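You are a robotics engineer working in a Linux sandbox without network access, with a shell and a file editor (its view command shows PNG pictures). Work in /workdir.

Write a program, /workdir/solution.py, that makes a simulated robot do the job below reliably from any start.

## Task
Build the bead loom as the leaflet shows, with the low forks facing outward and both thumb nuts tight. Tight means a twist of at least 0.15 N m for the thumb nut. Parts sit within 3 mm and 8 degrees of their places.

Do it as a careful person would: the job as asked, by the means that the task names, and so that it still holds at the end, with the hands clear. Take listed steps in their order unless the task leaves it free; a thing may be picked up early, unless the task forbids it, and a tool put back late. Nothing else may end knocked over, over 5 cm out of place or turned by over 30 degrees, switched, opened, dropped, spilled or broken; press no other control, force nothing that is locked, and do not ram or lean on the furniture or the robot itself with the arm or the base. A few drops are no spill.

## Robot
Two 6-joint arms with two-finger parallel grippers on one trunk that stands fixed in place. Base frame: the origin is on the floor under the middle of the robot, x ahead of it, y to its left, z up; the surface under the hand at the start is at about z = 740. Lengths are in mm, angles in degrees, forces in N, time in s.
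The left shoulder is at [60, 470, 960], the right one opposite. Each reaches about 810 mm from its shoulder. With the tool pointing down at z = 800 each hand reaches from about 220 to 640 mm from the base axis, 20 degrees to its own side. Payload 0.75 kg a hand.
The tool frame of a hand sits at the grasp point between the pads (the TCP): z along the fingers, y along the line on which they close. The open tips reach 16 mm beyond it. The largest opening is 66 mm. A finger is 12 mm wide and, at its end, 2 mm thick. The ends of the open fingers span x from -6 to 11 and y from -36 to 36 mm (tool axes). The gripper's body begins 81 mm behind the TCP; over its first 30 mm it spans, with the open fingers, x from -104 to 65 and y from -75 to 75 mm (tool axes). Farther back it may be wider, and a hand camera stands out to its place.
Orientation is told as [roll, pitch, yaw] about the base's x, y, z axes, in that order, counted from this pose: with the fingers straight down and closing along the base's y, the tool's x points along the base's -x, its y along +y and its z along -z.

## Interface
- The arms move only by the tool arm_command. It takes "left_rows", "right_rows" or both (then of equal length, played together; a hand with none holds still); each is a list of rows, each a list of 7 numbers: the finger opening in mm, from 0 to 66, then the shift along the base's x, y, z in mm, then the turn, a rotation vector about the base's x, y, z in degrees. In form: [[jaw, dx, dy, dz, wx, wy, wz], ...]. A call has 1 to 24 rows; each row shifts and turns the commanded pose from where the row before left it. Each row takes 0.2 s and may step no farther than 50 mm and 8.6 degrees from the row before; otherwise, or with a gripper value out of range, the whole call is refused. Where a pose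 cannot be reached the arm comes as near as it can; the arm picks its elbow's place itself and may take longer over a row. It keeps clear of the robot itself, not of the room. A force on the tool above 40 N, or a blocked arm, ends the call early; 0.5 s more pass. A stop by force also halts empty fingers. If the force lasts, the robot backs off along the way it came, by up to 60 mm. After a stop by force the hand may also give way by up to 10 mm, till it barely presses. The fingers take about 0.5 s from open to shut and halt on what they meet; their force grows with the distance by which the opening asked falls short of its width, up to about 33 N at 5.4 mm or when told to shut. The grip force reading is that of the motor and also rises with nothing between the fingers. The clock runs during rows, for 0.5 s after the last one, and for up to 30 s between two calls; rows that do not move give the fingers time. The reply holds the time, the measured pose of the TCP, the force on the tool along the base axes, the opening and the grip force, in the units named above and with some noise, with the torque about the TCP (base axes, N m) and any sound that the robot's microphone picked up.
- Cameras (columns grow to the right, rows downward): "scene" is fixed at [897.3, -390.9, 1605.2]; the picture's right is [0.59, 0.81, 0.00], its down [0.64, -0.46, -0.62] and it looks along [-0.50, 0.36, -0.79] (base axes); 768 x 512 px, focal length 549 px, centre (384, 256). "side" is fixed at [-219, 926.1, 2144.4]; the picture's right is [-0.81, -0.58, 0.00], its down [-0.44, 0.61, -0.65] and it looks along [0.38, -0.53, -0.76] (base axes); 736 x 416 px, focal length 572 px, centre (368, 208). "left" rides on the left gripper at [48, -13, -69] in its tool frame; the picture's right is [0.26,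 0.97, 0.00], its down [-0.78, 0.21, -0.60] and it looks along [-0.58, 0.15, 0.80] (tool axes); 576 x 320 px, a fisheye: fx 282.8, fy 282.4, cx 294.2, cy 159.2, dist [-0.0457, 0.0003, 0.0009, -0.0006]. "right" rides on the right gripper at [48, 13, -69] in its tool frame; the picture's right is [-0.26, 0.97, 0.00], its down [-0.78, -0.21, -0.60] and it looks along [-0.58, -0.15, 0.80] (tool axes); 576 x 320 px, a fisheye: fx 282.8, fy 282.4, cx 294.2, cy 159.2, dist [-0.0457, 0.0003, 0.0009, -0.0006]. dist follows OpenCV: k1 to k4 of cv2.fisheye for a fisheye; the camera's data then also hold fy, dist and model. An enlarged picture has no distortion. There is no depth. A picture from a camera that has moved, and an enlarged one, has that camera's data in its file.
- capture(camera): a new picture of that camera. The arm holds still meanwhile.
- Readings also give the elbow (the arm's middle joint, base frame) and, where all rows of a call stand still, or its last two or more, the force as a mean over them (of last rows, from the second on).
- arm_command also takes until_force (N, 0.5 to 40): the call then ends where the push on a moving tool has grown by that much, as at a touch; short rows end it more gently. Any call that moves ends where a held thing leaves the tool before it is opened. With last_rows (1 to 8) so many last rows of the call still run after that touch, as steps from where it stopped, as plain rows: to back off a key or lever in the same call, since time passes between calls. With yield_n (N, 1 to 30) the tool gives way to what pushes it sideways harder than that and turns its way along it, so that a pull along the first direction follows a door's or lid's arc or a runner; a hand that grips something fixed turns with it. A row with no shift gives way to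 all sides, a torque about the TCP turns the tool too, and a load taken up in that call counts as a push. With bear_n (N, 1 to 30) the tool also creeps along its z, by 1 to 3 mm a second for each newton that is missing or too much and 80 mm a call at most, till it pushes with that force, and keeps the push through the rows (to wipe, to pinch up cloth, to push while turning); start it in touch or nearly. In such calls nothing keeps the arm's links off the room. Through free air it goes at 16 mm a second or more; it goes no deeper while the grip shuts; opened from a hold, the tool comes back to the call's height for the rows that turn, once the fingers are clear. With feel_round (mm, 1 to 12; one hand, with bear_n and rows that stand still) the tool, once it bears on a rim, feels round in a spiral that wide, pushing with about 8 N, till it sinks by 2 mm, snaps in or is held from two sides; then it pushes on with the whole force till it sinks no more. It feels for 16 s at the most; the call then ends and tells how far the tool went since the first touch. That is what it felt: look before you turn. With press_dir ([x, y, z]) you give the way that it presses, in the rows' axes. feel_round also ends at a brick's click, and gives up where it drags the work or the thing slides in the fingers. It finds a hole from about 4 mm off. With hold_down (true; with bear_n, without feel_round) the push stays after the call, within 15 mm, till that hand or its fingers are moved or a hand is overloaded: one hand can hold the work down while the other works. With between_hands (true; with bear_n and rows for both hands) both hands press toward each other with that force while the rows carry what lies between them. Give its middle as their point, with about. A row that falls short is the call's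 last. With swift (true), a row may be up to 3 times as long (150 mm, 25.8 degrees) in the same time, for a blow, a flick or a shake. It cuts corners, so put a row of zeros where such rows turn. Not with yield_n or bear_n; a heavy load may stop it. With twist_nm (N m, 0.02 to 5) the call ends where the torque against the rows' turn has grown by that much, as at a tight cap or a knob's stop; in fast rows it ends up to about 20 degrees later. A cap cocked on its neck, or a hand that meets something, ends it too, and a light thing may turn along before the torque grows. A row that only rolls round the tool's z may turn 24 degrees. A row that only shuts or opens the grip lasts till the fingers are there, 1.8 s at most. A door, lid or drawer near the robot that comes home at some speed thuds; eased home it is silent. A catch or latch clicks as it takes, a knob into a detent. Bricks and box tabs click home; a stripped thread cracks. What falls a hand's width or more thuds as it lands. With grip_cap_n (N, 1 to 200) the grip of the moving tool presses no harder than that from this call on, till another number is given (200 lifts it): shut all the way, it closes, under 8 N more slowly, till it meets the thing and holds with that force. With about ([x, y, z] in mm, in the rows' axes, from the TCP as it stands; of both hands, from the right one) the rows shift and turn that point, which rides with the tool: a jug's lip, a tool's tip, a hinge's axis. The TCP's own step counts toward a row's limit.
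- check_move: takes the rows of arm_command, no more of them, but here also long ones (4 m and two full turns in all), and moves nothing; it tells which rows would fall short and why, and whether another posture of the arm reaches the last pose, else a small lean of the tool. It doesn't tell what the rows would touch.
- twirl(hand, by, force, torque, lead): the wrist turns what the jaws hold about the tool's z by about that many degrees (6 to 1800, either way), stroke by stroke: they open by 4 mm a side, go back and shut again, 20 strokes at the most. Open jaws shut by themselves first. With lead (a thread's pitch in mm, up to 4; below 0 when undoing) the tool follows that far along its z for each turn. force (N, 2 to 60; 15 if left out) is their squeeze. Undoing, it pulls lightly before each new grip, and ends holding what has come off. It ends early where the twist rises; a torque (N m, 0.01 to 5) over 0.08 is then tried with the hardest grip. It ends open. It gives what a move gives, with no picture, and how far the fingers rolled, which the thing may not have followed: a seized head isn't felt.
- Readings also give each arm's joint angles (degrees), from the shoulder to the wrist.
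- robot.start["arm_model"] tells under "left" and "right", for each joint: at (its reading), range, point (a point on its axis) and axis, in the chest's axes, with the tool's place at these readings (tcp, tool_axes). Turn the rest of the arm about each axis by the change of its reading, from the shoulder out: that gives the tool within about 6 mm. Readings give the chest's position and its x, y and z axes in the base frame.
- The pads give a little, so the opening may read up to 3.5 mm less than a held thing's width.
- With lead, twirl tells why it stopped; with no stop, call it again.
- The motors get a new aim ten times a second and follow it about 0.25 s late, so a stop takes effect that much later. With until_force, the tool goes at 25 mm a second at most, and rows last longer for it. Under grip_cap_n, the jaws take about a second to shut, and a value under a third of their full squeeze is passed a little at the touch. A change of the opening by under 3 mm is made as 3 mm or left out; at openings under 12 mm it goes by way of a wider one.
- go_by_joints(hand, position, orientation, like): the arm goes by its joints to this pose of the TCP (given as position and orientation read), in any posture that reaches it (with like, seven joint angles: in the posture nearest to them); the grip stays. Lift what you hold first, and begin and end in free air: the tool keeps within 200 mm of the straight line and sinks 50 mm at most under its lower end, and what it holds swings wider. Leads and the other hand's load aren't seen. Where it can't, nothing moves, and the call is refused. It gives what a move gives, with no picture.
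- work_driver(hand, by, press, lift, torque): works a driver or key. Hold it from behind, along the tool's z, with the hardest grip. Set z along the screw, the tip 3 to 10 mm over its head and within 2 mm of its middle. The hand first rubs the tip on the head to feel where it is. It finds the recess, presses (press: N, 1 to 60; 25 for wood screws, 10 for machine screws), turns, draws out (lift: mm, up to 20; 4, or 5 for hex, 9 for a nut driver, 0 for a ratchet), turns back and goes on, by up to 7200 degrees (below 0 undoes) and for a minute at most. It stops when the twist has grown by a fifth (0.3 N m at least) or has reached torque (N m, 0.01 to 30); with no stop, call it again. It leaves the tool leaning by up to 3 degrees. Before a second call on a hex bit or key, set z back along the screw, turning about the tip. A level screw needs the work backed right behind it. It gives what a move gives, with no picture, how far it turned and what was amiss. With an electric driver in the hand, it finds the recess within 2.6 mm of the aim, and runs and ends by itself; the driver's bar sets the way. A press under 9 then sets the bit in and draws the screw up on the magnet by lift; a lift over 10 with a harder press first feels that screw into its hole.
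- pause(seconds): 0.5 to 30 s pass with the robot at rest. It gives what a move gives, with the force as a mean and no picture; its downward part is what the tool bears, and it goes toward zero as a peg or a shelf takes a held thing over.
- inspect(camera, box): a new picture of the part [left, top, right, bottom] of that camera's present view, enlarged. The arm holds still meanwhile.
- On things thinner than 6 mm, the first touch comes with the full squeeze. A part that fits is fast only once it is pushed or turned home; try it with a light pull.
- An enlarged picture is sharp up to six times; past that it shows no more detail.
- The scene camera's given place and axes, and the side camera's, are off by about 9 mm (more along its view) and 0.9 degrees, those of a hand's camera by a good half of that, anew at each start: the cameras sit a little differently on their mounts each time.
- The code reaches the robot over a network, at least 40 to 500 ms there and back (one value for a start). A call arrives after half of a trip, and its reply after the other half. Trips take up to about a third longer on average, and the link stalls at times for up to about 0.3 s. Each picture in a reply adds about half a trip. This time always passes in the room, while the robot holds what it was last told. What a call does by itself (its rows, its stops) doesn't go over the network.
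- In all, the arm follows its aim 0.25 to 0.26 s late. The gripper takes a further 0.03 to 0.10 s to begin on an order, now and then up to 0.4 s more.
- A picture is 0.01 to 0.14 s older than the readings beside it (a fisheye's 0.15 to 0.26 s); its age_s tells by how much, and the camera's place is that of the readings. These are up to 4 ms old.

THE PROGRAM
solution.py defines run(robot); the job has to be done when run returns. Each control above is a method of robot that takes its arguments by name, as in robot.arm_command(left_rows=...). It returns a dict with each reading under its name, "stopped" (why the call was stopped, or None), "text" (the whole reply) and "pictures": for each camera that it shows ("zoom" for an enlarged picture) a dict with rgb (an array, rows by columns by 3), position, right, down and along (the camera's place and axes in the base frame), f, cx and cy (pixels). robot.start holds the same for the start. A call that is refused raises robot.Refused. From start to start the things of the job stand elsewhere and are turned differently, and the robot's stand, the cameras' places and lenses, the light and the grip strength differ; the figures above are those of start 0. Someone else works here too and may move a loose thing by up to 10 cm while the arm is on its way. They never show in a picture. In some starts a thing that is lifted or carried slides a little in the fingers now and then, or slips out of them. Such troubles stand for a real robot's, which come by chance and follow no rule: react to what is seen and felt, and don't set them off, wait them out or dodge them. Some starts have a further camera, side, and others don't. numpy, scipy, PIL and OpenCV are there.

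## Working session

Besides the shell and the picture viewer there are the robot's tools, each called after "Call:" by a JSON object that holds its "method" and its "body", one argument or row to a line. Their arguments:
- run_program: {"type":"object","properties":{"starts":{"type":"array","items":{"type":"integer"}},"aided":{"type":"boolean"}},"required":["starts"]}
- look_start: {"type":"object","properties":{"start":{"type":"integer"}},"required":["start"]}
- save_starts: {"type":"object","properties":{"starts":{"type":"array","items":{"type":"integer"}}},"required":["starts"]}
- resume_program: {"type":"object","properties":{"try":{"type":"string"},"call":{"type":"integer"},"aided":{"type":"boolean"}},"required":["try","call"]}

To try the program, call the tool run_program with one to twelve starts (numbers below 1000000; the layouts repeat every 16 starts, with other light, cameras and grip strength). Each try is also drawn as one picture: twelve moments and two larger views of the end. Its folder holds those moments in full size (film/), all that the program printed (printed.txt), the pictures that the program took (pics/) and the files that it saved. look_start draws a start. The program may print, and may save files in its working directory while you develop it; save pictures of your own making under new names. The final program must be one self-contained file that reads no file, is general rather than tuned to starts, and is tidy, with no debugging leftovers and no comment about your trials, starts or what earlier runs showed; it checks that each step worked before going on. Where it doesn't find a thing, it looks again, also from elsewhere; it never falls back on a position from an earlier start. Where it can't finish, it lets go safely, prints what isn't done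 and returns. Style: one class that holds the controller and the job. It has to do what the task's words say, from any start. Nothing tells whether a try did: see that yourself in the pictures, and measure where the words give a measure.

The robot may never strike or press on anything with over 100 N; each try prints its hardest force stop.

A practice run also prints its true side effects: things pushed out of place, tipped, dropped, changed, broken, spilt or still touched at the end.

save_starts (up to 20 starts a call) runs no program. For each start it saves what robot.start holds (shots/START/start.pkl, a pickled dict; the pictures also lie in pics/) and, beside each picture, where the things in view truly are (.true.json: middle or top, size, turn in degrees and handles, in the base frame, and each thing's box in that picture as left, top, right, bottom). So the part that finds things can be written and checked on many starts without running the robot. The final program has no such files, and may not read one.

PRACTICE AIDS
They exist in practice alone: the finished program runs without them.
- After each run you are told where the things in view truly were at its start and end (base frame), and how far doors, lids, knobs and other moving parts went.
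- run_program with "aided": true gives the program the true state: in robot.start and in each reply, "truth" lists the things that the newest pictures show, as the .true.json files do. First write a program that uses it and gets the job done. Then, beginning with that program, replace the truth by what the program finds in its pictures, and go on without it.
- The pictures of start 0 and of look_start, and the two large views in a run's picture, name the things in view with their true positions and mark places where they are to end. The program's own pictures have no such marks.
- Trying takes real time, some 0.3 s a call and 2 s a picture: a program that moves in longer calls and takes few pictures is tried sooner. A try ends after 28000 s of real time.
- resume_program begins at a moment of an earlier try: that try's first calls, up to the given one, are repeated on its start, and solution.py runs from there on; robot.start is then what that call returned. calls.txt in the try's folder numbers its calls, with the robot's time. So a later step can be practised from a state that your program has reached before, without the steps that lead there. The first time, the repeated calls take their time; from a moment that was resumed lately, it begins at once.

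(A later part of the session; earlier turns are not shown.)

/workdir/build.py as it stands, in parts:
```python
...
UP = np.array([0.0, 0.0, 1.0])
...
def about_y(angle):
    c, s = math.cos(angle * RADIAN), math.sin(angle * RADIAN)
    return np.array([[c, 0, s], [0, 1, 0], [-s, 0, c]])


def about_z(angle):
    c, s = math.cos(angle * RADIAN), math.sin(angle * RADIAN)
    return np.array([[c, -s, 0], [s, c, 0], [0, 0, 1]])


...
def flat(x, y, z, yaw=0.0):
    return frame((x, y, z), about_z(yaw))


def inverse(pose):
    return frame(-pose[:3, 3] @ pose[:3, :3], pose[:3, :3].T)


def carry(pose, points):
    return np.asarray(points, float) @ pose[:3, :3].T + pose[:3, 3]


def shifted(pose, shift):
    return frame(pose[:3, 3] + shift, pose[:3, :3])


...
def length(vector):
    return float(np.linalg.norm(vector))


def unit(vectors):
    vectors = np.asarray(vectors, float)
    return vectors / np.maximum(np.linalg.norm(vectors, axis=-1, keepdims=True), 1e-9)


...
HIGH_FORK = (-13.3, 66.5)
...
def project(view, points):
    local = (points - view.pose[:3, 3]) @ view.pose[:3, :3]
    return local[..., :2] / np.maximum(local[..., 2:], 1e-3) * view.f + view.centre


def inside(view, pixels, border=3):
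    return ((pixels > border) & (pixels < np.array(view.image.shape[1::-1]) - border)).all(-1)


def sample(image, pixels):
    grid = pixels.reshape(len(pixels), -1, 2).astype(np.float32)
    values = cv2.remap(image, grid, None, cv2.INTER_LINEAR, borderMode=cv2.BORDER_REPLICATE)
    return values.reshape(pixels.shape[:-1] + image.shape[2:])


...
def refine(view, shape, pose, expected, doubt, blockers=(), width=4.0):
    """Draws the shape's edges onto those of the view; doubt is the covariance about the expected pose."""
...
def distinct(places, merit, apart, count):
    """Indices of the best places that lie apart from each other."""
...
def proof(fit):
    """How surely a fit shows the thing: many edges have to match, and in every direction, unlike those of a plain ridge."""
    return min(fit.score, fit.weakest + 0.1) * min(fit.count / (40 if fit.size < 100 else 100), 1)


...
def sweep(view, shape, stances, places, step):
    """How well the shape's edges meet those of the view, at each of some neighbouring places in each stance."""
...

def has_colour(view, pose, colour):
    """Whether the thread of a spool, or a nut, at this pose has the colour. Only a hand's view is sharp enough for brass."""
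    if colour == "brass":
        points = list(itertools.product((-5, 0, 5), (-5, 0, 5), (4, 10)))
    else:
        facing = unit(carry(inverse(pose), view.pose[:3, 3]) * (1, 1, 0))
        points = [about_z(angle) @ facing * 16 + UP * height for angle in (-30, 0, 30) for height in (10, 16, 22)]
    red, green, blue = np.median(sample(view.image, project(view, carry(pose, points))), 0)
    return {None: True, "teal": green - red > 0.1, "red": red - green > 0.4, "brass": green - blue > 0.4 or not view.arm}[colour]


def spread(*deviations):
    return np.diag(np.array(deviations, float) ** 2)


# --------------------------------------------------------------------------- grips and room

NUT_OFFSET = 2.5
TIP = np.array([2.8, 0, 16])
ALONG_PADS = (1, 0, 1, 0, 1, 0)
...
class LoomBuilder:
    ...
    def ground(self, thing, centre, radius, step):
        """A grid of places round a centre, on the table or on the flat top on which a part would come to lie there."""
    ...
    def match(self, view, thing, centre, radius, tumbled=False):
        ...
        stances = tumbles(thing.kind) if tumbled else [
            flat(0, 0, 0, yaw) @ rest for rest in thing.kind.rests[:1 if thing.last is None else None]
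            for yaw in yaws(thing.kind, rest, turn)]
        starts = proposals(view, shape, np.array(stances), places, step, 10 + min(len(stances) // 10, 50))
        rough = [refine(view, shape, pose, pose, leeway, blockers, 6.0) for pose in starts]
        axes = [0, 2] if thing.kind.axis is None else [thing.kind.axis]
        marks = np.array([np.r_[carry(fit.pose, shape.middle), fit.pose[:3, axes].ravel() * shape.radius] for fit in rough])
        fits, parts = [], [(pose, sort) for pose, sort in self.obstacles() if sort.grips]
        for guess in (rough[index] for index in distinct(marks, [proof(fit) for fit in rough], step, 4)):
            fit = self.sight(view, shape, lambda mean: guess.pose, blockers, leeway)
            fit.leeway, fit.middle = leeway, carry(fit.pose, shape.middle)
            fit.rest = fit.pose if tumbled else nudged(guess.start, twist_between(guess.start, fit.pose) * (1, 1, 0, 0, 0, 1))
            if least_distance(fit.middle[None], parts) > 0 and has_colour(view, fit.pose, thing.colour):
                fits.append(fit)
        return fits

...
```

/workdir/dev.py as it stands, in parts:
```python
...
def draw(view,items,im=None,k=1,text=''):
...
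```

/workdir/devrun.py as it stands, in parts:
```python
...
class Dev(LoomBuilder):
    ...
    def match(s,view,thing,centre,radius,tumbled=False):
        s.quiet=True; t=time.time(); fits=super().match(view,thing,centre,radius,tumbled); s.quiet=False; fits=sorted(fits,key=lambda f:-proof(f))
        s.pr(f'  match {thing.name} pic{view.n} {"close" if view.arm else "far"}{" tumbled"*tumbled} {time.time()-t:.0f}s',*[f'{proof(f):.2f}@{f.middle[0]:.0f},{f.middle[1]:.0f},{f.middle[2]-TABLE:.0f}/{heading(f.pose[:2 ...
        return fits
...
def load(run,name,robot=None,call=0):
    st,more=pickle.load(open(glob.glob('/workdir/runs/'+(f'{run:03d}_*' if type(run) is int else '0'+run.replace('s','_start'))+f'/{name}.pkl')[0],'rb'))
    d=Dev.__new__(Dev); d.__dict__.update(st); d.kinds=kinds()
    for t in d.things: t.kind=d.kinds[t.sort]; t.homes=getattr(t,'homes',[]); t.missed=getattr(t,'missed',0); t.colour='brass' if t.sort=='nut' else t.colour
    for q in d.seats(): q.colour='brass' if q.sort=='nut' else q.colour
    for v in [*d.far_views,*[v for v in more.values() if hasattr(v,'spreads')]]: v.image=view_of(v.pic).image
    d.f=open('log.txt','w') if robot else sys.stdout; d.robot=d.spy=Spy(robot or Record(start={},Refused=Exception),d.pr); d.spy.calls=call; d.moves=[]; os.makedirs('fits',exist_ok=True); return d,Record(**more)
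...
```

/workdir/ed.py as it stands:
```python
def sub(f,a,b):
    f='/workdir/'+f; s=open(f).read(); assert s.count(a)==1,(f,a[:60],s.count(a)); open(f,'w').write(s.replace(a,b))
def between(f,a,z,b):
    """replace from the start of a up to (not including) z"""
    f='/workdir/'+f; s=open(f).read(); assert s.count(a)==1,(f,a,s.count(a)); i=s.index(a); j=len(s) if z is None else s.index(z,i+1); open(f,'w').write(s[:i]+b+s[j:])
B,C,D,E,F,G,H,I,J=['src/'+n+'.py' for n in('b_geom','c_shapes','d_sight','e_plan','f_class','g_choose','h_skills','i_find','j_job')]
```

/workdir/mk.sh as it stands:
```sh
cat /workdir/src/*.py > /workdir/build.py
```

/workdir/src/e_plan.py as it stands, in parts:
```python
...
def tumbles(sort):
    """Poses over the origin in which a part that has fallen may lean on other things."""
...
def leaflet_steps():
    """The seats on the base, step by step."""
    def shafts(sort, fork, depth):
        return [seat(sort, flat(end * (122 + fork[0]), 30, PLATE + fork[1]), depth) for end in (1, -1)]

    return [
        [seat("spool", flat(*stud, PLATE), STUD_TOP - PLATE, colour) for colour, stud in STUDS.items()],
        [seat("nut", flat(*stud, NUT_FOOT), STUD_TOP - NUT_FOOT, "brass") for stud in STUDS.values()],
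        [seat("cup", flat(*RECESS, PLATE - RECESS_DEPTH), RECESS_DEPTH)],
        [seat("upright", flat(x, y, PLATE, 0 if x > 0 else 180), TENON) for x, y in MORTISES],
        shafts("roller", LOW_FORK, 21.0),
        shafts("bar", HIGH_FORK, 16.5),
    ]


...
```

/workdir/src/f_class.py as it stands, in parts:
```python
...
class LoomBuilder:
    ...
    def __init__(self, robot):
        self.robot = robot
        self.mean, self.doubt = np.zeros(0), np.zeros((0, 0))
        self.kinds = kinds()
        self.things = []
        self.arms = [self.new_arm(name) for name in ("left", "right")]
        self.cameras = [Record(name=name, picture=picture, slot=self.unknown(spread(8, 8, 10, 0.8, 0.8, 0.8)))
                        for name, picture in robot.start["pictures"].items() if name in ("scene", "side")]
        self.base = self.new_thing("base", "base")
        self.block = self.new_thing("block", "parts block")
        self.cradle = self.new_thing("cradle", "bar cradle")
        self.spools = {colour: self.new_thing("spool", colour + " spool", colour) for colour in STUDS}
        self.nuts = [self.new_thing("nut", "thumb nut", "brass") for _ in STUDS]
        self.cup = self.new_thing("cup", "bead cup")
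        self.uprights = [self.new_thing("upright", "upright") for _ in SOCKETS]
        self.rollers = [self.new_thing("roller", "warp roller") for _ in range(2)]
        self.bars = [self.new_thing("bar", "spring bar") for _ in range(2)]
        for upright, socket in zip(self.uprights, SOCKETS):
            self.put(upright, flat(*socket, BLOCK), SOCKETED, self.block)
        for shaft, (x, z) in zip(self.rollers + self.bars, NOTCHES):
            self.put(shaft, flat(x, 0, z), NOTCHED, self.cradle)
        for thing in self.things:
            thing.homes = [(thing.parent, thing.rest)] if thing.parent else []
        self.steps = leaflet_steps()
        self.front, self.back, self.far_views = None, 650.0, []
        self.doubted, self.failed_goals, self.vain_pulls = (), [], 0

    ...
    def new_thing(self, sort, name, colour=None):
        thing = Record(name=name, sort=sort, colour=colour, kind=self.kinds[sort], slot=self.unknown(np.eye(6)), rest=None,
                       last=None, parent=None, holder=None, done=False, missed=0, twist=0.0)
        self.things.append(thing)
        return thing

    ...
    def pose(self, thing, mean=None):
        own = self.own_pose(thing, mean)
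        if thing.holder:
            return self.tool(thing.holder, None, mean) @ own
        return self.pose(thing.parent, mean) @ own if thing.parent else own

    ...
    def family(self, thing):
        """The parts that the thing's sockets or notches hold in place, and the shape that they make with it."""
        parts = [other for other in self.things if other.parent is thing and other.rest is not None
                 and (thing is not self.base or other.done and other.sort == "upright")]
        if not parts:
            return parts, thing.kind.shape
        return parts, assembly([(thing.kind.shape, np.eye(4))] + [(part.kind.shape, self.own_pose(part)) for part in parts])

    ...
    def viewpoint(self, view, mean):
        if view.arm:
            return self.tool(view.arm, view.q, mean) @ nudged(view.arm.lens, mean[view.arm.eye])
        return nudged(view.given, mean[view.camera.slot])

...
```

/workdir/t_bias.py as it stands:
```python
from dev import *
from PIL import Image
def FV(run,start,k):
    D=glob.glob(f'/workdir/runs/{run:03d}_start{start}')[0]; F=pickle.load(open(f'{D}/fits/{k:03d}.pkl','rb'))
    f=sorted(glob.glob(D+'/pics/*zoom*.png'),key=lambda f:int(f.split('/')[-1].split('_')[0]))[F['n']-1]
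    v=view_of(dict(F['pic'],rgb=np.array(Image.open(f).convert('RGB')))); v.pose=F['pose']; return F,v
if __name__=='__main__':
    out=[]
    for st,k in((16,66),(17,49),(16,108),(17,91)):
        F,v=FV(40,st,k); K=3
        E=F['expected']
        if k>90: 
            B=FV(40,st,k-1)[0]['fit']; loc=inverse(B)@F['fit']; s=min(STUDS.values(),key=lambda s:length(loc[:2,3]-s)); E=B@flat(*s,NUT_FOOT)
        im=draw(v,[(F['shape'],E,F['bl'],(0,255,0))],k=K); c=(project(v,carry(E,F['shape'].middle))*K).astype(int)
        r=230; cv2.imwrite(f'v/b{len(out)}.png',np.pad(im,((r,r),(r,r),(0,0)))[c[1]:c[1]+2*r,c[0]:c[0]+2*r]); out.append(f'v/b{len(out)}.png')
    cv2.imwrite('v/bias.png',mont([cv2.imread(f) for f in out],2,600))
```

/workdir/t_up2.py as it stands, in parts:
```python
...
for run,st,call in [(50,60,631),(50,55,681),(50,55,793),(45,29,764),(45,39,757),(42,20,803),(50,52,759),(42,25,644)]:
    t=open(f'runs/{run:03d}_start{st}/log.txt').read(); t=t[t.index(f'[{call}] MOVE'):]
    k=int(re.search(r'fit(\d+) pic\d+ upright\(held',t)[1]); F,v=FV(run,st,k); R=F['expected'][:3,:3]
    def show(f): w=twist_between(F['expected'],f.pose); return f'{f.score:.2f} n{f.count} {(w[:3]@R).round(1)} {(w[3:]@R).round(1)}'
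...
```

```bash
cd /workdir; cat src/c_shapes.py
```

```text
# --------------------------------------------------------------------------- shapes

TABLE = 740.0
PLATE = 20.0
BLOCK = 18.0
STUD_TOP = 67.0
STUDS = {"teal": (-68, -62), "red": (-2, -62)}
RECESS = (66, -60)
RECESS_DEPTH = 7.0
MORTISES = [(122, 80), (122, -20), (-122, 80), (-122, -20)]
SOCKETS = [(48, 36), (48, -36), (-48, 36), (-48, -36)]
NOTCHES = [(-75, 21), (25, 21), (-25, 19), (75, 19)]
TENON = 14.0
SPOOL_HEIGHT = 35.8
NUT_FOOT = 56.0
LOW_FORK = (16.6, 30.7)
HIGH_FORK = (-13.3, 66.5)


def line(start, end, pitch):
    """Points along an edge, each followed by the edge's direction."""
    start, end = np.asarray(start, float), np.asarray(end, float)
    count = max(1, round(length(end - start) / pitch))
    points = start + np.outer((np.arange(count) + 0.5) / count, end - start)
    return np.c_[points, np.tile(unit(end - start), (count, 1))]


def chain(corners, pitch):
    return np.vstack([line(a, b, pitch) for a, b in zip(corners, corners[1:])])


def rectangle(x, y, z, half_x, half_y, pitch):
    return chain([(x + a * half_x, y + b * half_y, z) for a, b in ((1, 1), (-1, 1), (-1, -1), (1, -1), (1, 1))], pitch)


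def ring(x, y, z, radius, pitch):
    angles = np.linspace(0, 2 * math.pi, max(10, round(2 * math.pi * radius / pitch)), endpoint=False)
    cos, sin = np.cos(angles), np.sin(angles)
    return np.c_[x + radius * cos, y + radius * sin, z + 0 * cos, -sin, cos, 0 * cos]


def hull(corners, shrink=0.25):
    """The planes that bound a convex solid."""
    planes = np.unique(ConvexHull(np.asarray(corners, float)).equations.round(4), axis=0)
    return planes + (0, 0, 0, shrink)


def cuboid(low, high):
    return hull(list(itertools.product(*zip(low, high))))


def drum(x, y, low, high, radius):
    return hull(np.vstack([ring(x, y, z, radius, radius / 3.5)[:, :3] for z in (low, high)]), 0.1)


def rod(start, end, radius):
    return np.array(start, float), np.array(end, float), radius


def bulk(x, y, low, high, half_x, half_y, radius=0.0):
    """A box with rounded upright edges that the hand has to keep clear of."""
    return x, y, (low + high) / 2, half_x, half_y, (high - low) / 2, radius


def shape_of(edges, solids, bulks=(), rods=(), pitch=2.0):
    edges = np.vstack(edges)
    middle = (edges[:, :3].min(0) + edges[:, :3].max(0)) / 2
    return Record(edges=edges, solids=list(solids), bulks=np.array(bulks, float), rods=list(rods), pitch=pitch,
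                  middle=middle, radius=np.linalg.norm(edges[:, :3] - middle, axis=1).max(), outlines={})


def base_shape():
    edges = [rectangle(0, 0, PLATE, 160, 95, 6), ring(*RECESS, PLATE, 22.1, 4)]
    edges += [rectangle(x, y, PLATE, 13.25, 6.25, 3) for x, y in MORTISES]
    studs = STUDS.values()
    return shape_of(edges, [cuboid((-160, -95, 0), (160, 95, PLATE))] + [drum(x, y, PLATE, STUD_TOP, 2.7) for x, y in studs],
                    [bulk(0, 0, 0, PLATE, 160, 95)] + [bulk(x, y, PLATE, STUD_TOP, 0, 0, 3) for x, y in studs],
                    [rod((x, y, PLATE + 4), (x, y, STUD_TOP - 2), 2.85) for x, y in studs], 4)


def block_shape():
    edges = [rectangle(0, 0, BLOCK, 95, 60, 5), rectangle(0, 0, 0, 95, 60, 7)]
    return shape_of(edges, [cuboid((-95, -60, 0), (95, 60, BLOCK))], [bulk(0, 0, 0, BLOCK, 95, 60)])


def cradle_shape():
    spans = ((-100, -81.2), (-68.8, -29), (-21, 18.8), (31.2, 71), (79, 100))
    edges = [rectangle((a + b) / 2, y, 22, (b - a) / 2, 5, 5) for a, b in spans for y in (-52, 52)]
    edges += [line((x, -47, 6), (x, 47, 6), 5) for x in (-100, 100)] + [line((-100, y, 0), (100, y, 0), 7) for y in (-62, 62)]
    solids = [cuboid((-100, -62, 0), (100, 62, 6))] + [cuboid((-100, y - 5, 0), (100, y + 5, 20)) for y in (-52, 52)]
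    return shape_of(edges, solids, [bulk(0, 0, 0, 6, 100, 62)] + [bulk(0, y, 0, 22, 100, 5) for y in (-52, 52)])


def spool_shape():
    top = SPOOL_HEIGHT
    circles = ((top, 17.1), (top - 3, 16.8), (3, 16.1), (0, 16.7))
    edges = [ring(0, 0, z, radius, 2) for z, radius in circles] + [ring(0, 0, top - 1, 3.7, 1)]
    solids = [drum(0, 0, 0, top - 1.2, 15.9), drum(0, 0, top - 3, top - 1.2, 16.6), drum(0, 0, 0, 3, 16.6)]
    return shape_of(edges, solids, [bulk(0, 0, 0, top, 0, 0, 17)], [rod((0, 0, 4), (0, 0, top - 4), 16.1)], 1.5)


def nut_shape():
    """A fluted head on a collar."""
    edges = [ring(0, 0, z, radius, pitch) for z, radius, pitch in ((13, 11.4, 1.5), (13, 3.1, 1), (4, 11.6, 2), (0, 7.8, 1.5),
                                                                   (0, 3.8, 1))]
    solids = [drum(0, 0, 4, 11.5, 11.5), drum(0, 0, 4, 13, 11), drum(0, 0, 0, 5, 7.5)]
    return shape_of(edges, solids, [bulk(0, 0, 0, 13, 0, 0, 12)], [rod((0, 0, 5), (0, 0, 11), 11.9)], 1.5)


def cup_shape():
    edges = [ring(0, 0, 28, 21.2, 2), ring(0, 0, 28, 18, 2), ring(0, 0, 1.2, 21, 3)]
    return shape_of(edges, [drum(0, 0, 1, 28, 20.9)], [bulk(0, 0, 0, 28, 0, 0, 21.5)], [rod((0, 0, 3), (0, 0, 26), 21)])


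def upright_shape():
    """Its origin is at the root of the tenon, and its x points to the low fork."""
    runs = [[(-24, 0), (-24, 75.5)], [(-22, 77.3), (-18.6, 77.3)], [(-16.6, 75), (-16.6, 67)], [(-10, 67), (-10, 75)],
            [(-8, 77.3), (-4, 77.3)], [(-2, 75.5), (-2, 64.5), (8, 41.5)], [(11.3, 39), (11.3, 31)],
            [(12.9, 27.2), (16.6, 25.7), (20.3, 27.2)], [(22, 31), (22, 39)], [(24, 41.3), (29.5, 41.3)],
            [(32, 38.5), (32, 0), (13, 0)], [(-13, 0), (-24, 0)], [(13, -1), (13, -13)], [(12, -14), (-12, -14)],
            [(-13, -13), (-13, -1)]]
    edges = [chain([(x, y, z) for x, z in run], 2.5) for run in runs for y in (-6, 6)]
    crossings = ((-24, 0), (32, 0), (-23.4, 76.8), (-2.6, 76.8), (31.2, 40.4), (23.5, 41.3), (-18.3, 77.3), (-8.3, 77.3),
                 (12.5, -13.5), (-12.5, -13.5))
    edges += [line((x, -5, z), (x, 5, z), 2) for x, z in crossings]
    pieces = ([(-24, 0), (32, 0), (32, 25.7), (-24, 25.7)], [(-24, 20), (11.3, 20), (11.3, 34), (-2, 64), (-24, 64)],
              [(22, 20), (32, 20), (32, 39), (29.5, 41), (24, 41), (22, 39)], [(-13, -14), (13, -14), (13, 5), (-13, 5)],
              [(-24, 60), (-16.6, 60), (-16.6, 75), (-18.6, 77), (-22, 77), (-24, 75)],
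              [(-10, 60), (-2, 60), (-2, 75), (-4, 77), (-8, 77), (-10, 75)])
    solids = [hull([(x, y, z) for x, z in piece for y in (-6, 6)]) for piece in pieces]
    return shape_of(edges, solids, [bulk(4, 0, -TENON, 42, 28, 6), bulk(-11, 0, 42, 78, 13, 6)])


def shaft_shape(radius, half, pin):
    """A roller or a spring bar along y: a body between two pins."""
    lay = frame(axes=about_x(90))
    circles = [ring(0, 0, side * z, size, 1.5) for side in (-1, 1) for z, size in ((half, radius - 0.5), (60.5, pin))]
    rods = [rod((0, 1 - half, 0), (0, half - 1, 0), radius)] + [rod((0, side * (half + 2), 0), (0, side * 60, 0), pin)
                                                                for side in (-1, 1)]
    solids = placed([drum(0, 0, -half, half, radius - 0.6), drum(0, 0, -60.5, 60.5, pin - 0.1)], lay)
    return shape_of([moved_edges(edges, lay) for edges in circles], solids,
                    [bulk(0, 0, -radius, radius, radius, half), bulk(0, 0, -pin, pin, pin, 61)], rods)


def moved_edges(edges, pose):
    return np.c_[carry(pose, edges[:, :3]), edges[:, 3:] @ pose[:3, :3].T]


def placed(solids, pose):
    back = inverse(pose)
    return [planes @ back for planes in solids]


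def assembly(members):
    """One shape made of (shape, pose) pairs."""
    return shape_of([moved_edges(shape.edges, pose) for shape, pose in members],
                    [solid for shape, pose in members for solid in placed(shape.solids, pose)],
                    rods=[(*carry(pose, (a, b)), radius) for shape, pose in members for a, b, radius in shape.rods],
                    pitch=members[0][0].pitch)


FINGER_SECTIONS = ((16, -2.1, 7.8, 0, 1.5), (-40, -23, 19, 5.7, 25), (-50, -27, 30, 7, 27), (-62, -27, 30, 7, 27),
                   (-85, -20, 20, 7, 27))
HAND_BOXES = (((-24, -76, -112), (24, 76, -81)), ((-32, -32, -200), (30, 32, -112)), ((-104, -23, -135), (-50, 23, -84)),
              ((-60, -23, -150), (-20, 23, -115)))


def camera_place(side):
    return np.array([48.0, 13 * side, -69])


def finger_corners(opening, side):
    """Per cross-section of a finger, from the tip back, its four corners in the tool frame."""
    return np.array([[(x, side * (y + opening / 2), z) for x, y in ((x0, y0), (x1, y0), (x1, y1), (x0, y1))]
                     for z, x0, x1, y0, y1 in FINGER_SECTIONS])


def finger_shape(opening):
    """The straight edges that the fingers show to their own camera."""
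    runs = (((8, 1.5, 16), (13.8, 14.3, -13)), ((6.2, 0, 16.2), (-1.2, -0.1, 15.8)), ((-2.1, 0, 15), (-25.4, 6.5, -48)))
    return shape_of([line(*[(x, side * (y + opening / 2), z) for x, y, z in run], 1.2) for run in runs for side in (-1, 1)], [])


@functools.lru_cache(maxsize=None)
def hand_solids(opening):
    fingers = [finger_corners(opening, side) for side in (-1, 1)]
    return ([hull(part.reshape(-1, 3), -0.7) for finger in fingers for part in (finger[:2], finger[1:])]
            + [cuboid(*box) for box in HAND_BOXES])


@functools.lru_cache(maxsize=None)
def hand_points(opening, side):
    """Points all over the hand and its camera, but for the very fingertips, in the tool frame."""
    points = [chain(corners, 7)[:, :3] for finger in (-1, 1) for corners in finger_corners(opening, finger).swapaxes(0, 1)]
    for low, high in HAND_BOXES + (((40, 13 * side - 13, -96), (66, 13 * side + 13, -66)),):
        grid = np.array(list(itertools.product(*[np.linspace(a, b, round((b - a) / 16) + 1) for a, b in zip(low, high)])))
        points.append(grid[((grid == low) | (grid == high)).any(1)])
    return np.vstack(points)


@functools.lru_cache(maxsize=None)
def hand_corners(side):
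    points = hand_points(28, side)
    return points[ConvexHull(points).vertices]
```

```bash
cd /workdir; grep -n "DROP" runs/049_start41/log.txt | cut -c1-100; awk '/DROP spring/{f=1} f' runs/049_start41/log.txt | grep "DROP\|REPORT\|MOVE\|PULL\|RAKE\|RECOG\|settle\|!!" | cut -c1-130 | head -50
```

```text
291:[585] DROP upright [ 448. -124.  825.] u 0.83
444:[974] DROP warp roller [ 450. -204.  890.] u 0.51
514:[1128] DROP spring bar [ 439. -229.  857.] u 0.62
[1128] DROP spring bar [ 439. -229.  857.] u 0.62
[1129]   !! arm_command None ['heard: thud']
[1131] REPORT Setback: the spring bar has left the fingers.
[1141] RECOG spring bar True [ 438. -229.  857.] 130
[1141] MOVE spring bar [ 530. -304.  747.] right lean 10 w 12 cost 2.4 to seat [109.  30.  86.]
[1150]   settle 0 [0.41 0.01] rot [ 0.  -0.5 -0. ] 5 calls
[1152] REPORT Setback: the grip on the spring bar missed.
[1168] RECOG spring bar False [ 530. -304.  747.] 130
[1178] RECOG spring bar False [ 640. -142.  746.] 55
[1187] RECOG spring bar True [689. -38. 746.] 55
[1187] RAKE spring bar [675. -49. 777.]
[1187] REPORT Setback: the spring bar does not get to its place.
[1203] RECOG spring bar False [675. -49. 777.] 130
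[1214] RECOG spring bar False [ 639. -142.  746.] 55
[1217] RECOG spring bar False [690. -38. 746.] 55
[1232] RECOG spring bar False [340.   0. 770.] 170
[1235] RECOG spring bar False [340. 200. 770.] 170
[1239] RECOG spring bar False [ 340. -200.  770.] 170
[1249] RECOG spring bar True [340. 400. 770.] 170
[1249] RAKE spring bar [404. 385. 746.]
[1249] REPORT Setback: the spring bar does not get to its place.
[1252] RECOG spring bar False [404. 385. 746.] 130
[1272] RECOG spring bar False [690. -38. 746.] 55
[1284] RECOG spring bar False [ 639. -143.  746.] 55
[1305] RECOG spring bar False [248.  57. 746.] 55
[1308] RECOG spring bar False [340.   0. 770.] 170
[1313] RECOG spring bar False [340. 200. 770.] 170
[1317] RECOG spring bar False [ 340. -200.  770.] 170
[1334] RECOG spring bar True [340. 400. 770.] 170
[1334] RAKE spring bar [404. 367. 746.]
[1340]   settle 4 [1.82 4.25] rot [-0.  -0.1  0.3] 4 calls
[1350] REPORT Setback: the spring bar does not get to its place.
[1366] RECOG spring bar False [404. 367. 746.] 130
[1376] RECOG spring bar False [ 640. -142.  746.] 55
[1379] RECOG spring bar False [ 721. -455.  746.] 55
[1384] RECOG spring bar False [617.  64. 746.] 55
[1396] RECOG spring bar True [689. -37. 746.] 55
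[1396] RAKE spring bar [669. -52. 783.]
[1396] REPORT Setback: the spring bar does not get to its place.
[1399] RECOG spring bar False [669. -52. 783.] 130
[1410] RECOG spring bar False [ 640. -141.  746.] 55
[1422] RECOG spring bar False [690. -36. 746.] 55
[1427] RECOG spring bar False [401. 368. 746.] 55
[1430] RECOG spring bar False [304. 122. 746.] 55
[1435] RECOG spring bar False [340.   0. 770.] 170
[1449] RECOG spring bar False [340. 200. 770.] 170
[1453] RECOG spring bar False [ 340. -200.  770.] 170
[1476] RECOG spring bar False [340. 400. 770.] 170
[1489] RECOG spring bar False [ 340. -400.  770.] 170
[1494] RECOG spring bar False [580.   0. 770.] 170
```

```bash
cd /workdir; awk '/DROP spring/{f=1} f' runs/049_start41/log.txt | head -64 | grep -v " base score\|cradle score\|block score" | cut -c1-170
```

```text
[1128] DROP spring bar [ 439. -229.  857.] u 0.62
[1129]   !! arm_command None ['heard: thud']
[1131] REPORT Setback: the spring bar has left the fingers.
[1138]   fit282 pic128 spring bar score 0.28 proof 0.28 n 50 sur 1.2 [-1.9 -0.3  0.7 -0.1  1.   1.7]
[1138]   match spring bar pic128 close 1s 0.40@416,-292,30/162/t0 0.40@407,-319,29/162/t0 0.32@414,-296,12/165/t0 0.12@505,-365,12/162/t0
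[1138]   match spring bar pic128 close tumbled 2s 0.53@522,-304,17/119/t99 0.29@513,-325,18/-147/t95 0.27@484,-316,56/-174/t90 0.19@498,-359,21/-51/t70
[1138]   fit283 pic128 spring bar score 0.78 proof 0.54 n 59 sur 1.3 [ 8.7  1.  -9.7 10.   9.6 10.8]
[1141]   fit284 pic129 spring bar score 0.71 proof 0.71 n 41 sur 3.2 [  0.2  -1.3   0.2 -12.9 -29.8 -22.6]
[1141] RECOG spring bar True [ 438. -229.  857.] 130
[1141] MOVE spring bar [ 530. -304.  747.] right lean 10 w 12 cost 2.4 to seat [109.  30.  86.]
[1144]   fit285 pic130 spring bar score 0.86 proof 0.50 n 29 sur 1.8 [ 0.6  0.6  0.4 -0.6  3.  -0.6]
[1150]   settle 0 [0.41 0.01] rot [ 0.  -0.5 -0. ] 5 calls
[1152] REPORT Setback: the grip on the spring bar missed.
[1159]   fit287 pic131 spring bar score 0.36 proof 0.36 n 68 sur 4.3 [-4.3 -5.6  8.9  0.4  1.1 -0.2]
[1159]   match spring bar pic131 close 2s 0.42@506,-353,29/162/t0 0.41@500,-369,29/162/t0 0.28@501,-238,6/72/t0 0.20@526,-301,12/164/t0
[1159]   match spring bar pic131 close tumbled 2s 0.63@498,-360,45/168/t75 0.60@498,-360,45/-54/t86 0.59@498,-360,44/-35/t99 0.53@505,-324,57/85/t88
[1159]   fit288 pic131 spring bar score 0.68 proof 0.60 n 137 sur 0.1 [ 0.  -0.  -0.  -0.5 -2.2  0.2]
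[1162]   fit289 pic132 spring bar score 0.55 proof 0.28 n 115 sur 7.2 [ 5.1 -2.2 -4.1 -2.5  9.3 -2.2]
[1165]   fit290 pic133 spring bar score 0.44 proof 0.22 n 106 sur 1.3 [ 0.4 -0.3 -1.6 -0.1  4.5 -0.5]
[1168]   fit291 pic134 spring bar score 0.49 proof 0.24 n 117 sur 1.8 [-0.5  0.7 -0.9 -0.4  0.8 -0.2]
[1168] RECOG spring bar False [ 530. -304.  747.] 130
[1175]   match spring bar pic135 far 1s 0.29@511,-337,12/161/t0 0.29@522,-304,12/162/t0 0.25@617,57,6/6/t0 0.21@700,-92,6/71/t0
[1175]   match spring bar pic136 far 1s 0.29@304,121,6/97/t0 0.27@617,57,6/6/t0 0.25@617,57,6/6/t0 0.23@617,57,6/-174/t0
[1175]   match spring bar pic137 far 1s 0.24@722,-441,6/9/t0 0.23@642,-148,6/6/t0 0.22@719,-443,6/-177/t0 0.20@705,-219,6/67/t0
[1175]   match spring bar pic138 far 1s 0.41@689,-38,6/114/t0 0.40@640,-142,6/4/t0 0.30@692,-37,6/114/t0 0.29@610,156,6/8/t0
[1175]   match spring bar pic139 far 1s 0.27@738,212,6/171/t0 0.20@672,259,6/124/t0 0.18@681,266,6/124/t0 0.15@629,-12,6/171/t0
[1175]   match spring bar pic140 far 2s 0.34@640,-143,6/4/t0 0.33@720,-456,6/-178/t0 0.32@639,-143,6/-176/t0 0.13@720,-452,6/2/t0
[1178]   match spring bar pic141 close 1s 0.31@637,-144,7/6/t0 0.30@706,-187,6/94/t0 0.27@637,-144,7/6/t0 0.25@697,-188,6/93/t0
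[1178]   match spring bar pic141 close tumbled 2s 0.39@701,-198,19/7/t93 0.39@678,-198,16/-11/t83 0.37@678,-198,16/-7/t96 0.32@633,-143,13/96/t90
[1178] RECOG spring bar False [ 640. -142.  746.] 55
[1181]   match spring bar pic142 close 1s 0.40@716,-47,6/109/t0 0.37@716,-47,6/109/t0 0.34@724,-44,5/110/t0 0.22@688,-39,7/114/t0
[1181]   match spring bar pic142 close tumbled 2s 0.47@680,-48,34/20/t96 0.44@675,-46,14/24/t93 0.39@669,-55,44/-7/t89 0.38@706,-64,15/-157/t89
[1181]   fit299 pic142 spring bar score 0.73 proof 0.45 n 102 sur 0.2 [-1.2 -0.6  0.6  1.1 -2.  -0. ]
[1184]   fit300 pic143 spring bar score 0.53 proof 0.25 n 91 sur 5.2 [-10.3  -1.8   5.3  15.3 -10.1  16.7]
[1187]   fit301 pic144 spring bar score 0.57 proof 0.51 n 94 sur 4.8 [-5.5  1.1  2.5  8.4 -0.8 13.3]
[1187] RECOG spring bar True [689. -38. 746.] 55
[1187] RAKE spring bar [675. -49. 777.]
[1187] REPORT Setback: the spring bar does not get to its place.
[1194]   match spring bar pic145 close 1s 0.35@731,-42,6/110/t0 0.26@691,-39,6/113/t0 0.25@750,-16,6/113/t0 0.17@636,-137,8/6/t0
[1194]   match spring bar pic145 close tumbled 2s 0.50@715,-50,19/128/t105 0.46@681,-49,35/17/t85 0.39@745,-108,41/-169/t89 0.35@757,-48,31/-156/t92
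[1194]   fit302 pic145 spring bar score 0.66 proof 0.56 n 51 sur 0.5 [ 3.   1.4 -2.3 -7.3 -3.2  0.3]
[1197]   fit303 pic146 spring bar score 0.20 proof 0.20 n 87 sur 2.4 [ 1.   2.7 -1.2  1.   0.6  0.3]
[1200]   fit304 pic147 spring bar score 0.28 proof 0.28 n 78 sur 3.3 [-14.9  -7.8   8.8  -7.    0.8   0.8]
[1203]   fit305 pic148 spring bar score 0.31 proof 0.19 n 77 sur 2.1 [ 0.1  1.9 -1.2  1.2  0.4  0.6]
[1203] RECOG spring bar False [675. -49. 777.] 130
[1211]   match spring bar pic149 far 1s 0.30@522,-304,12/162/t0 0.27@642,-147,6/6/t0 0.25@617,56,6/6/t0 0.24@642,-148,6/-174/t0
[1211]   match spring bar pic150 far 1s 0.29@305,121,6/96/t0 0.26@617,57,6/-174/t0 0.24@617,57,6/6/t0 0.20@617,57,6/6/t0
[1211]   match spring bar pic151 far 1s 0.26@723,-452,6/175/t0 0.25@521,-303,12/162/t0 0.25@642,-147,6/6/t0 0.15@725,-441,6/3/t0
```

```bash
cd /workdir; python3 - <<'E'
import cv2,numpy as np
L=[283,284,285,287,299,301]
ims=[cv2.resize(cv2.imread(f'runs/049_start41/fits/{n:03d}.jpg'),(720,505)) for n in L]
cv2.imwrite('v/a.png',np.vstack([np.hstack(ims[i:i+2]) for i in (0,2,4)]))
E
```

```text
(no output)
```

View /workdir/v/a.png

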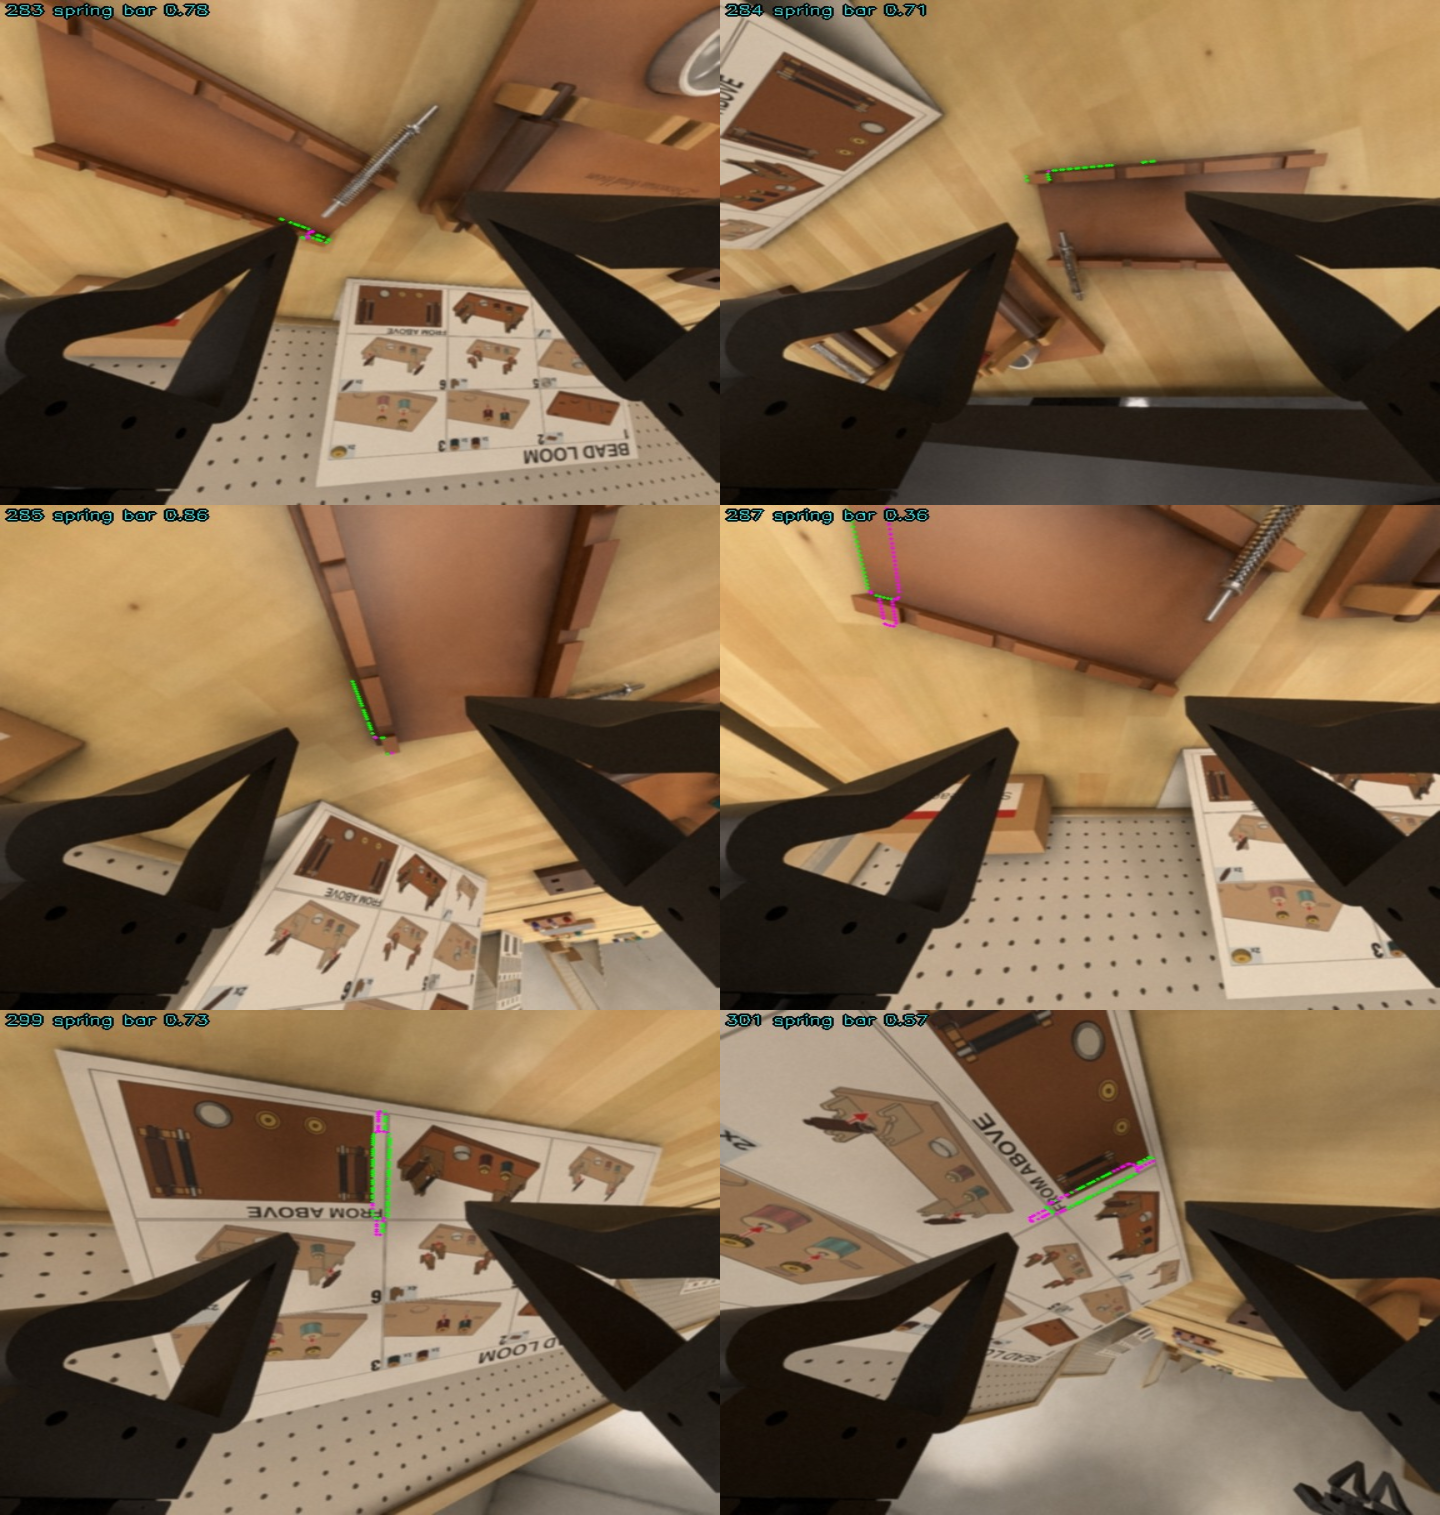

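```bash
cd /workdir; cat > t_coil.py <<'E'
from t_bias import *
import re
def feats(v,pose,r):
    facing=unit(carry(inverse(pose),v.pose[:3,3])*(1,0,1)); side=np.cross(facing,(0,1,0))
    pts=np.array([[facing*r*math.cos(a)+side*r*math.sin(a)+(0,y,0) for y in np.arange(-38,39,1.)] for a in(-.5,0,.5)])
    c=sample(v.image,project(v,carry(pose,pts))); m=np.median(c.reshape(-1,3),0)
    g=c.mean(-1); return np.median(abs(g[:,2:]-g[:,:-2])), np.percentile(abs(g[:,2:]-g[:,:-2]),75), m[0]-m[2], m.mean()
for name,r in(('spring bar',5.5),('warp roller',10.8)):
  for tag,runs in(('true',[(50,s) for s in(46,52,54,55,56,60)]+[(43,s) for s in (20,26,28,30,31)]),('drop',[(49,41),(49,44),(49,43)])):
    out=[]
    for run,st in runs:
        t=open(f'runs/{run:03d}_start{st}/log.txt').read()
        if tag=='drop':
            if 'DROP '+name not in t: continue
            t=t[t.index('DROP '+name):]
        for k,sc in re.findall(r'fit(\d+) pic\d+ '+name+r' score \S+ proof (\S+)',t):
            if float(sc)<(.3 if tag=='true' else .45): continue
            F,v=FV(run,st,int(k)); d=length(F['fit'][:3,3]-v.pose[:3,3])
            if d<500: out.append((st,int(k),d,float(sc),*feats(v,F['fit'],r)))
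    out=np.array(out)
    if tag=='true': print(name,len(out)); print(np.percentile(out[:,2:],(0,5,50,95,100),axis=0).round(3))
    else: print(*[f'{o[0]:.0f}/{o[1]:.0f}:{o[4]:.3f},{o[5]:.3f},{o[6]:.2f},{o[7]:.1f}' for o in out[:36]])
E
python3 t_coil.py
```

```text
spring bar 47
[[130.65   0.4    0.04   0.07   0.04   4.6 ]
 [133.74   0.45   0.04   0.08   0.05   4.63]
 [148.82   0.55   0.06   0.12   0.13   4.82]
 [171.88   0.64   0.11   0.2    0.19   5.  ]
 [175.81   0.64   0.11   0.21   0.23   5.02]]
41/283:0.019,0.034,0.89,4.1 41/284:0.013,0.033,0.68,4.6 41/285:0.014,0.029,0.69,4.6 41/288:0.014,0.029,0.77,4.8 41/299:0.005,0.009,0.22,5.2 41/301:0.007,0.015,0.22,5.1 41/302:0.008,0.015,0.44,4.2 41/315:0.002,0.004,0.83,4.6 41/325:0.007,0.011,0.64,4.0 41/340:0.004,0.006,0.22,5.3 41/345:0.002,0.005,0.54,4.7 41/357:0.008,0.014,0.63,4.0 41/361:0.008,0.014,0.62,4.0 41/375:0.005,0.010,0.22,5.1 41/385:0.005,0.010,0.22,5.1 41/395:0.010,0.017,0.55,4.0 41/413:0.017,0.027,0.94,4.1 41/420:0.010,0.029,0.67,4.8 41/424:0.010,0.029,0.68,4.8 41/426:0.016,0.039,0.63,4.8 41/437:0.011,0.021,0.85,4.7 41/439:0.010,0.019,0.73,4.5 41/444:0.012,0.031,0.73,4.6 44/279:0.010,0.030,0.59,4.9 44/283:0.068,0.127,0.13,4.7 44/297:0.070,0.144,0.07,4.9 44/315:0.011,0.019,0.30,4.7 44/317:0.010,0.016,0.31,4.8 44/332:0.011,0.019,0.28,4.7 44/344:0.015,0.040,0.62,4.8 44/346:0.014,0.044,0.57,4.9 44/356:0.093,0.167,0.12,5.1 44/360:0.018,0.038,0.58,5.0 44/361:0.016,0.027,0.59,5.0
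warp roller 46
[[128.85   0.53   0.01   0.01   0.28   4.25]
 [133.12   0.57   0.01   0.01   0.28   4.27]
 [147.35   0.64   0.01   0.02   0.38   4.44]
 [163.08   0.71   0.02   0.03   0.43   4.64]
 [167.07   0.72   0.02   0.03   0.47   4.73]]
41/241:0.014,0.022,0.46,4.3 41/242:0.012,0.020,0.40,4.3 41/247:0.012,0.020,0.49,4.3 41/248:0.012,0.021,0.41,4.3 41/249:0.010,0.017,0.50,4.4 41/257:0.011,0.019,0.43,4.3 41/259:0.015,0.022,0.45,4.4 41/267:0.014,0.023,0.49,4.2 44/245:0.009,0.015,0.32,4.6 44/246:0.014,0.023,0.42,4.7 44/248:0.011,0.020,0.36,4.5 44/256:0.011,0.019,0.34,4.5 44/257:0.013,0.023,0.33,4.4 44/265:0.011,0.019,0.34,4.5 44/267:0.016,0.027,0.36,4.6 44/275:0.015,0.026,0.38,4.5 43/208:0.005,0.010,0.57,4.3 43/209:0.005,0.009,0.52,4.6 43/211:0.009,0.014,0.44,4.4 43/219:0.008,0.015,0.38,4.4 43/220:0.007,0.011,0.40,4.6 43/221:0.006,0.010,0.53,4.6 43/222:0.008,0.011,0.40,4.6 43/223:0.006,0.010,0.53,4.6 43/224:0.007,0.011,0.40,4.6 43/225:0.005,0.008,0.52,4.6 43/226:0.008,0.011,0.40,4.6 43/227:0.005,0.009,0.53,4.6 43/228:0.007,0.012,0.40,4.6 43/229:0.006,0.010,0.52,4.6 43/230:0.007,0.012,0.40,4.6 43/231:0.006,0.010,0.52,4.5 43/232:0.008,0.012,0.39,4.6 43/233:0.006,0.009,0.51,4.5 43/234:0.007,0.011,0.39,4.5 43/235:0.006,0.010,0.52,4.5
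```

```bash
cd /workdir; cat t_rec.py | cut -c1-200; python3 - <<'E'
from ed import *
between(D,"def has_colour","def spread(",'''def has_colour(view, pose, colour):
    """Whether a part at this pose looks right: a spool's thread, a nut's brass, or the glints along a bar's steel coil.

    Only a hand's view is sharp enough for the last two."""
    eye = carry(inverse(pose), view.pose[:3, 3])
    if colour == "steel":
        points = [about_y(angle) @ unit(eye * (1, 0, 1)) * 5.5 for angle in (-28, 0, 28)] + np.mgrid[:1, -38:39, :1].T[0]
    elif colour == "brass":
        points = list(itertools.product((-5, 0, 5), (-5, 0, 5), (4, 10)))
    else:
        points = [about_z(angle) @ unit(eye * (1, 1, 0)) * 16 + UP * height for angle in (-30, 0, 30) for height in (10, 16, 22)]
    colours = sample(view.image, project(view, carry(pose, points)))
    red, green, blue = np.median(colours.reshape(-1, 3), 0)
    if colour == "steel":
        return red - blue < 0.42 and (not view.arm or np.percentile(abs(colours[2:] - colours[:-2]).mean(-1), 75) > 0.055)
    return {None: True, "teal": green - red > 0.1, "red": red - green > 0.4, "brass": green - blue > 0.4 or not view.arm}[colour]


''')
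sub(F,'self.new_thing("bar", "spring bar")','self.new_thing("bar", "spring bar", "steel")')
sub(E,"def shafts(sort, fork, depth):","def shafts(sort, fork, depth, colour=None):")
sub(E,"PLATE + fork[1]), depth) for","PLATE + fork[1]), depth, colour) for")
sub(E,'shafts("bar", HIGH_FORK, 16.5)','shafts("bar", HIGH_FORK, 16.5, "steel")')
sub(I,"""        for guess in (rough[index] for index in distinct(marks, [proof(fit) for fit in rough], step, 4)):""",
"""        merits = [proof(fit) + has_colour(view, fit.pose, thing.colour) for fit in rough]
        for guess in (rough[index] for index in distinct(marks, merits, step, 4)):""")
sub('devrun.py',"t.colour='brass' if t.sort=='nut' else t.colour","t.colour={'nut':'brass','bar':'steel'}.get(t.sort,t.colour)")
sub('devrun.py',"q.colour='brass' if q.sort=='nut' else q.colour","q.colour={'nut':'brass','bar':'steel'}.get(q.sort,q.colour)")
E
sh mk.sh; grep -n "RECOG spring\|DROP spring" runs/049_start44/log.txt | head -8;  grep -h "match spring bar.*close" runs/04[4-9]_*/log.txt | wc -l; grep -l "DROP spring" runs/04[4-9]_*/log.txt
cat > t_bar.py <<'E'
from devrun import *
for a in sys.argv[1:]:
    run,n=a.split(':'); d,m=load(run,'rec_'+n); m.thing.rest=None
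    for tumbled in (False,True): d.match(m.view,m.thing,m.centre,m.radius,tumbled)
E
python3 t_bar.py 49s41:128 49s41:131 49s41:142 | cut -c1-170
```

```text
from devrun import *
for a in sys.argv[1:]:
    run,n=a.split(':'); d,m=load(run,'rec_'+n); d.seen_again=lambda t:True
    os.chdir('/tmp'); os.makedirs('fits',exist_ok=True); r=LoomBuilder.recognise(d,m.view,m.thing,m.centre,m.radius); os.chdir('/workdir')
    print('==',a,r,*( (d.pose(m.thing)[:3,3].round(),round(angle_between(d.pose(m.thing)[:3,2],UP))) if r else ()))
513:[1172] DROP spring bar [ 531. -226.  840.] u 0.34
520:[1188] RECOG spring bar True [ 533. -226.  840.] 130
561:[1275] RECOG spring bar False [ 489. -300.  769.] 130
578:[1286] RECOG spring bar False [493.  80. 746.] 55
586:[1300] RECOG spring bar False [ 496. -317.  768.] 55
592:[1310] RECOG spring bar True [617. 341. 746.] 55
602:[1322] RECOG spring bar False [617. 345. 746.] 130
619:[1333] RECOG spring bar False [493.  80. 746.] 55
102
runs/045_start39/log.txt
runs/049_start41/log.txt
runs/049_start44/log.txt
runs/049_start45/log.txt
[0]   match spring bar pic128 close 1s
[0]   match spring bar pic128 close tumbled 1s
[0]   match spring bar pic131 close 1s
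[0]   match spring bar pic131 close tumbled 1s
[0]   match spring bar pic142 close 1s
[0]   match spring bar pic142 close tumbled 1s
```

```bash
cd /workdir; cat > t_bar2.py <<'E'
from devrun import *
ims=[]
for a in sys.argv[1:]:
    run,n=a.split(':'); d,m=load(run,'rec_'+n); m.thing.rest=None; view=m.view; thing=m.thing
    shape, blockers = d.family(thing)[1], d.blockers(view, []); step=float(np.clip(shape.radius / 9, 4, 12)); view.pose=d.viewpoint(view,d.mean)
    places=d.ground(thing,m.centre,m.radius,step); places = places[inside(view, project(view, places), 8)]; st=np.array(tumbles(thing.kind))
    merits=sweep(view,shape,st,places,step); best=np.argsort(-merits,axis=None)[:20000]; t=time.time()
    poses=[shifted(st[i%len(st)],places[i//len(st)]) for i in best]; ok=np.array([has_colour(view,p,'steel') for p in poses]); print(len(places),len(st),ok.sum(),np.flatnonzero(ok)[:12],merits.flat[best[[0,1000,-1]]],time.time()-t)
    leeway=spread(6,6,9,9,9,9); fits=[refine(view,shape,poses[i],poses[i],leeway,blockers,6.) for i in np.flatnonzero(ok)[:30]]
    fits.sort(key=lambda f:-proof(f)-has_colour(view,f.pose,'steel')); print([(round(proof(f),2),bool(has_colour(view,f.pose,'steel')),f.pose[:3,3].round().tolist()) for f in fits[:4]])
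    ims.append(cv2.resize(draw(view,[(shape,f.pose,blockers) for f in fits[:1]]),(720,505)))
cv2.imwrite('v/a.png',np.hstack(ims))
E
python3 t_bar2.py 49s41:128 49s41:131 | cut -c1-250
```

```text
1367 180 599 [455 518 521 570 585 593 613 638 711 712 750 818] [0.63 0.44 0.28] 2.3210527896881104
[(np.float64(0.57), True, [435.0, -232.0, 758.0]), (0.5, True, [431.0, -234.0, 762.0]), (np.float64(0.48), True, [448.0, -246.0, 788.0]), (np.float64(0.46), True, [427.0, -235.0, 765.0])]
1340 180 953 [195 197 210 211 245 284 322 370 385 390 400 402] [0.57 0.4  0.23] 2.5354390144348145
[(0.41, True, [445.0, -247.0, 777.0]), (np.float64(0.36), True, [442.0, -256.0, 803.0]), (0.31, True, [624.0, -207.0, 800.0]), (0.29, True, [460.0, -254.0, 791.0])]
```

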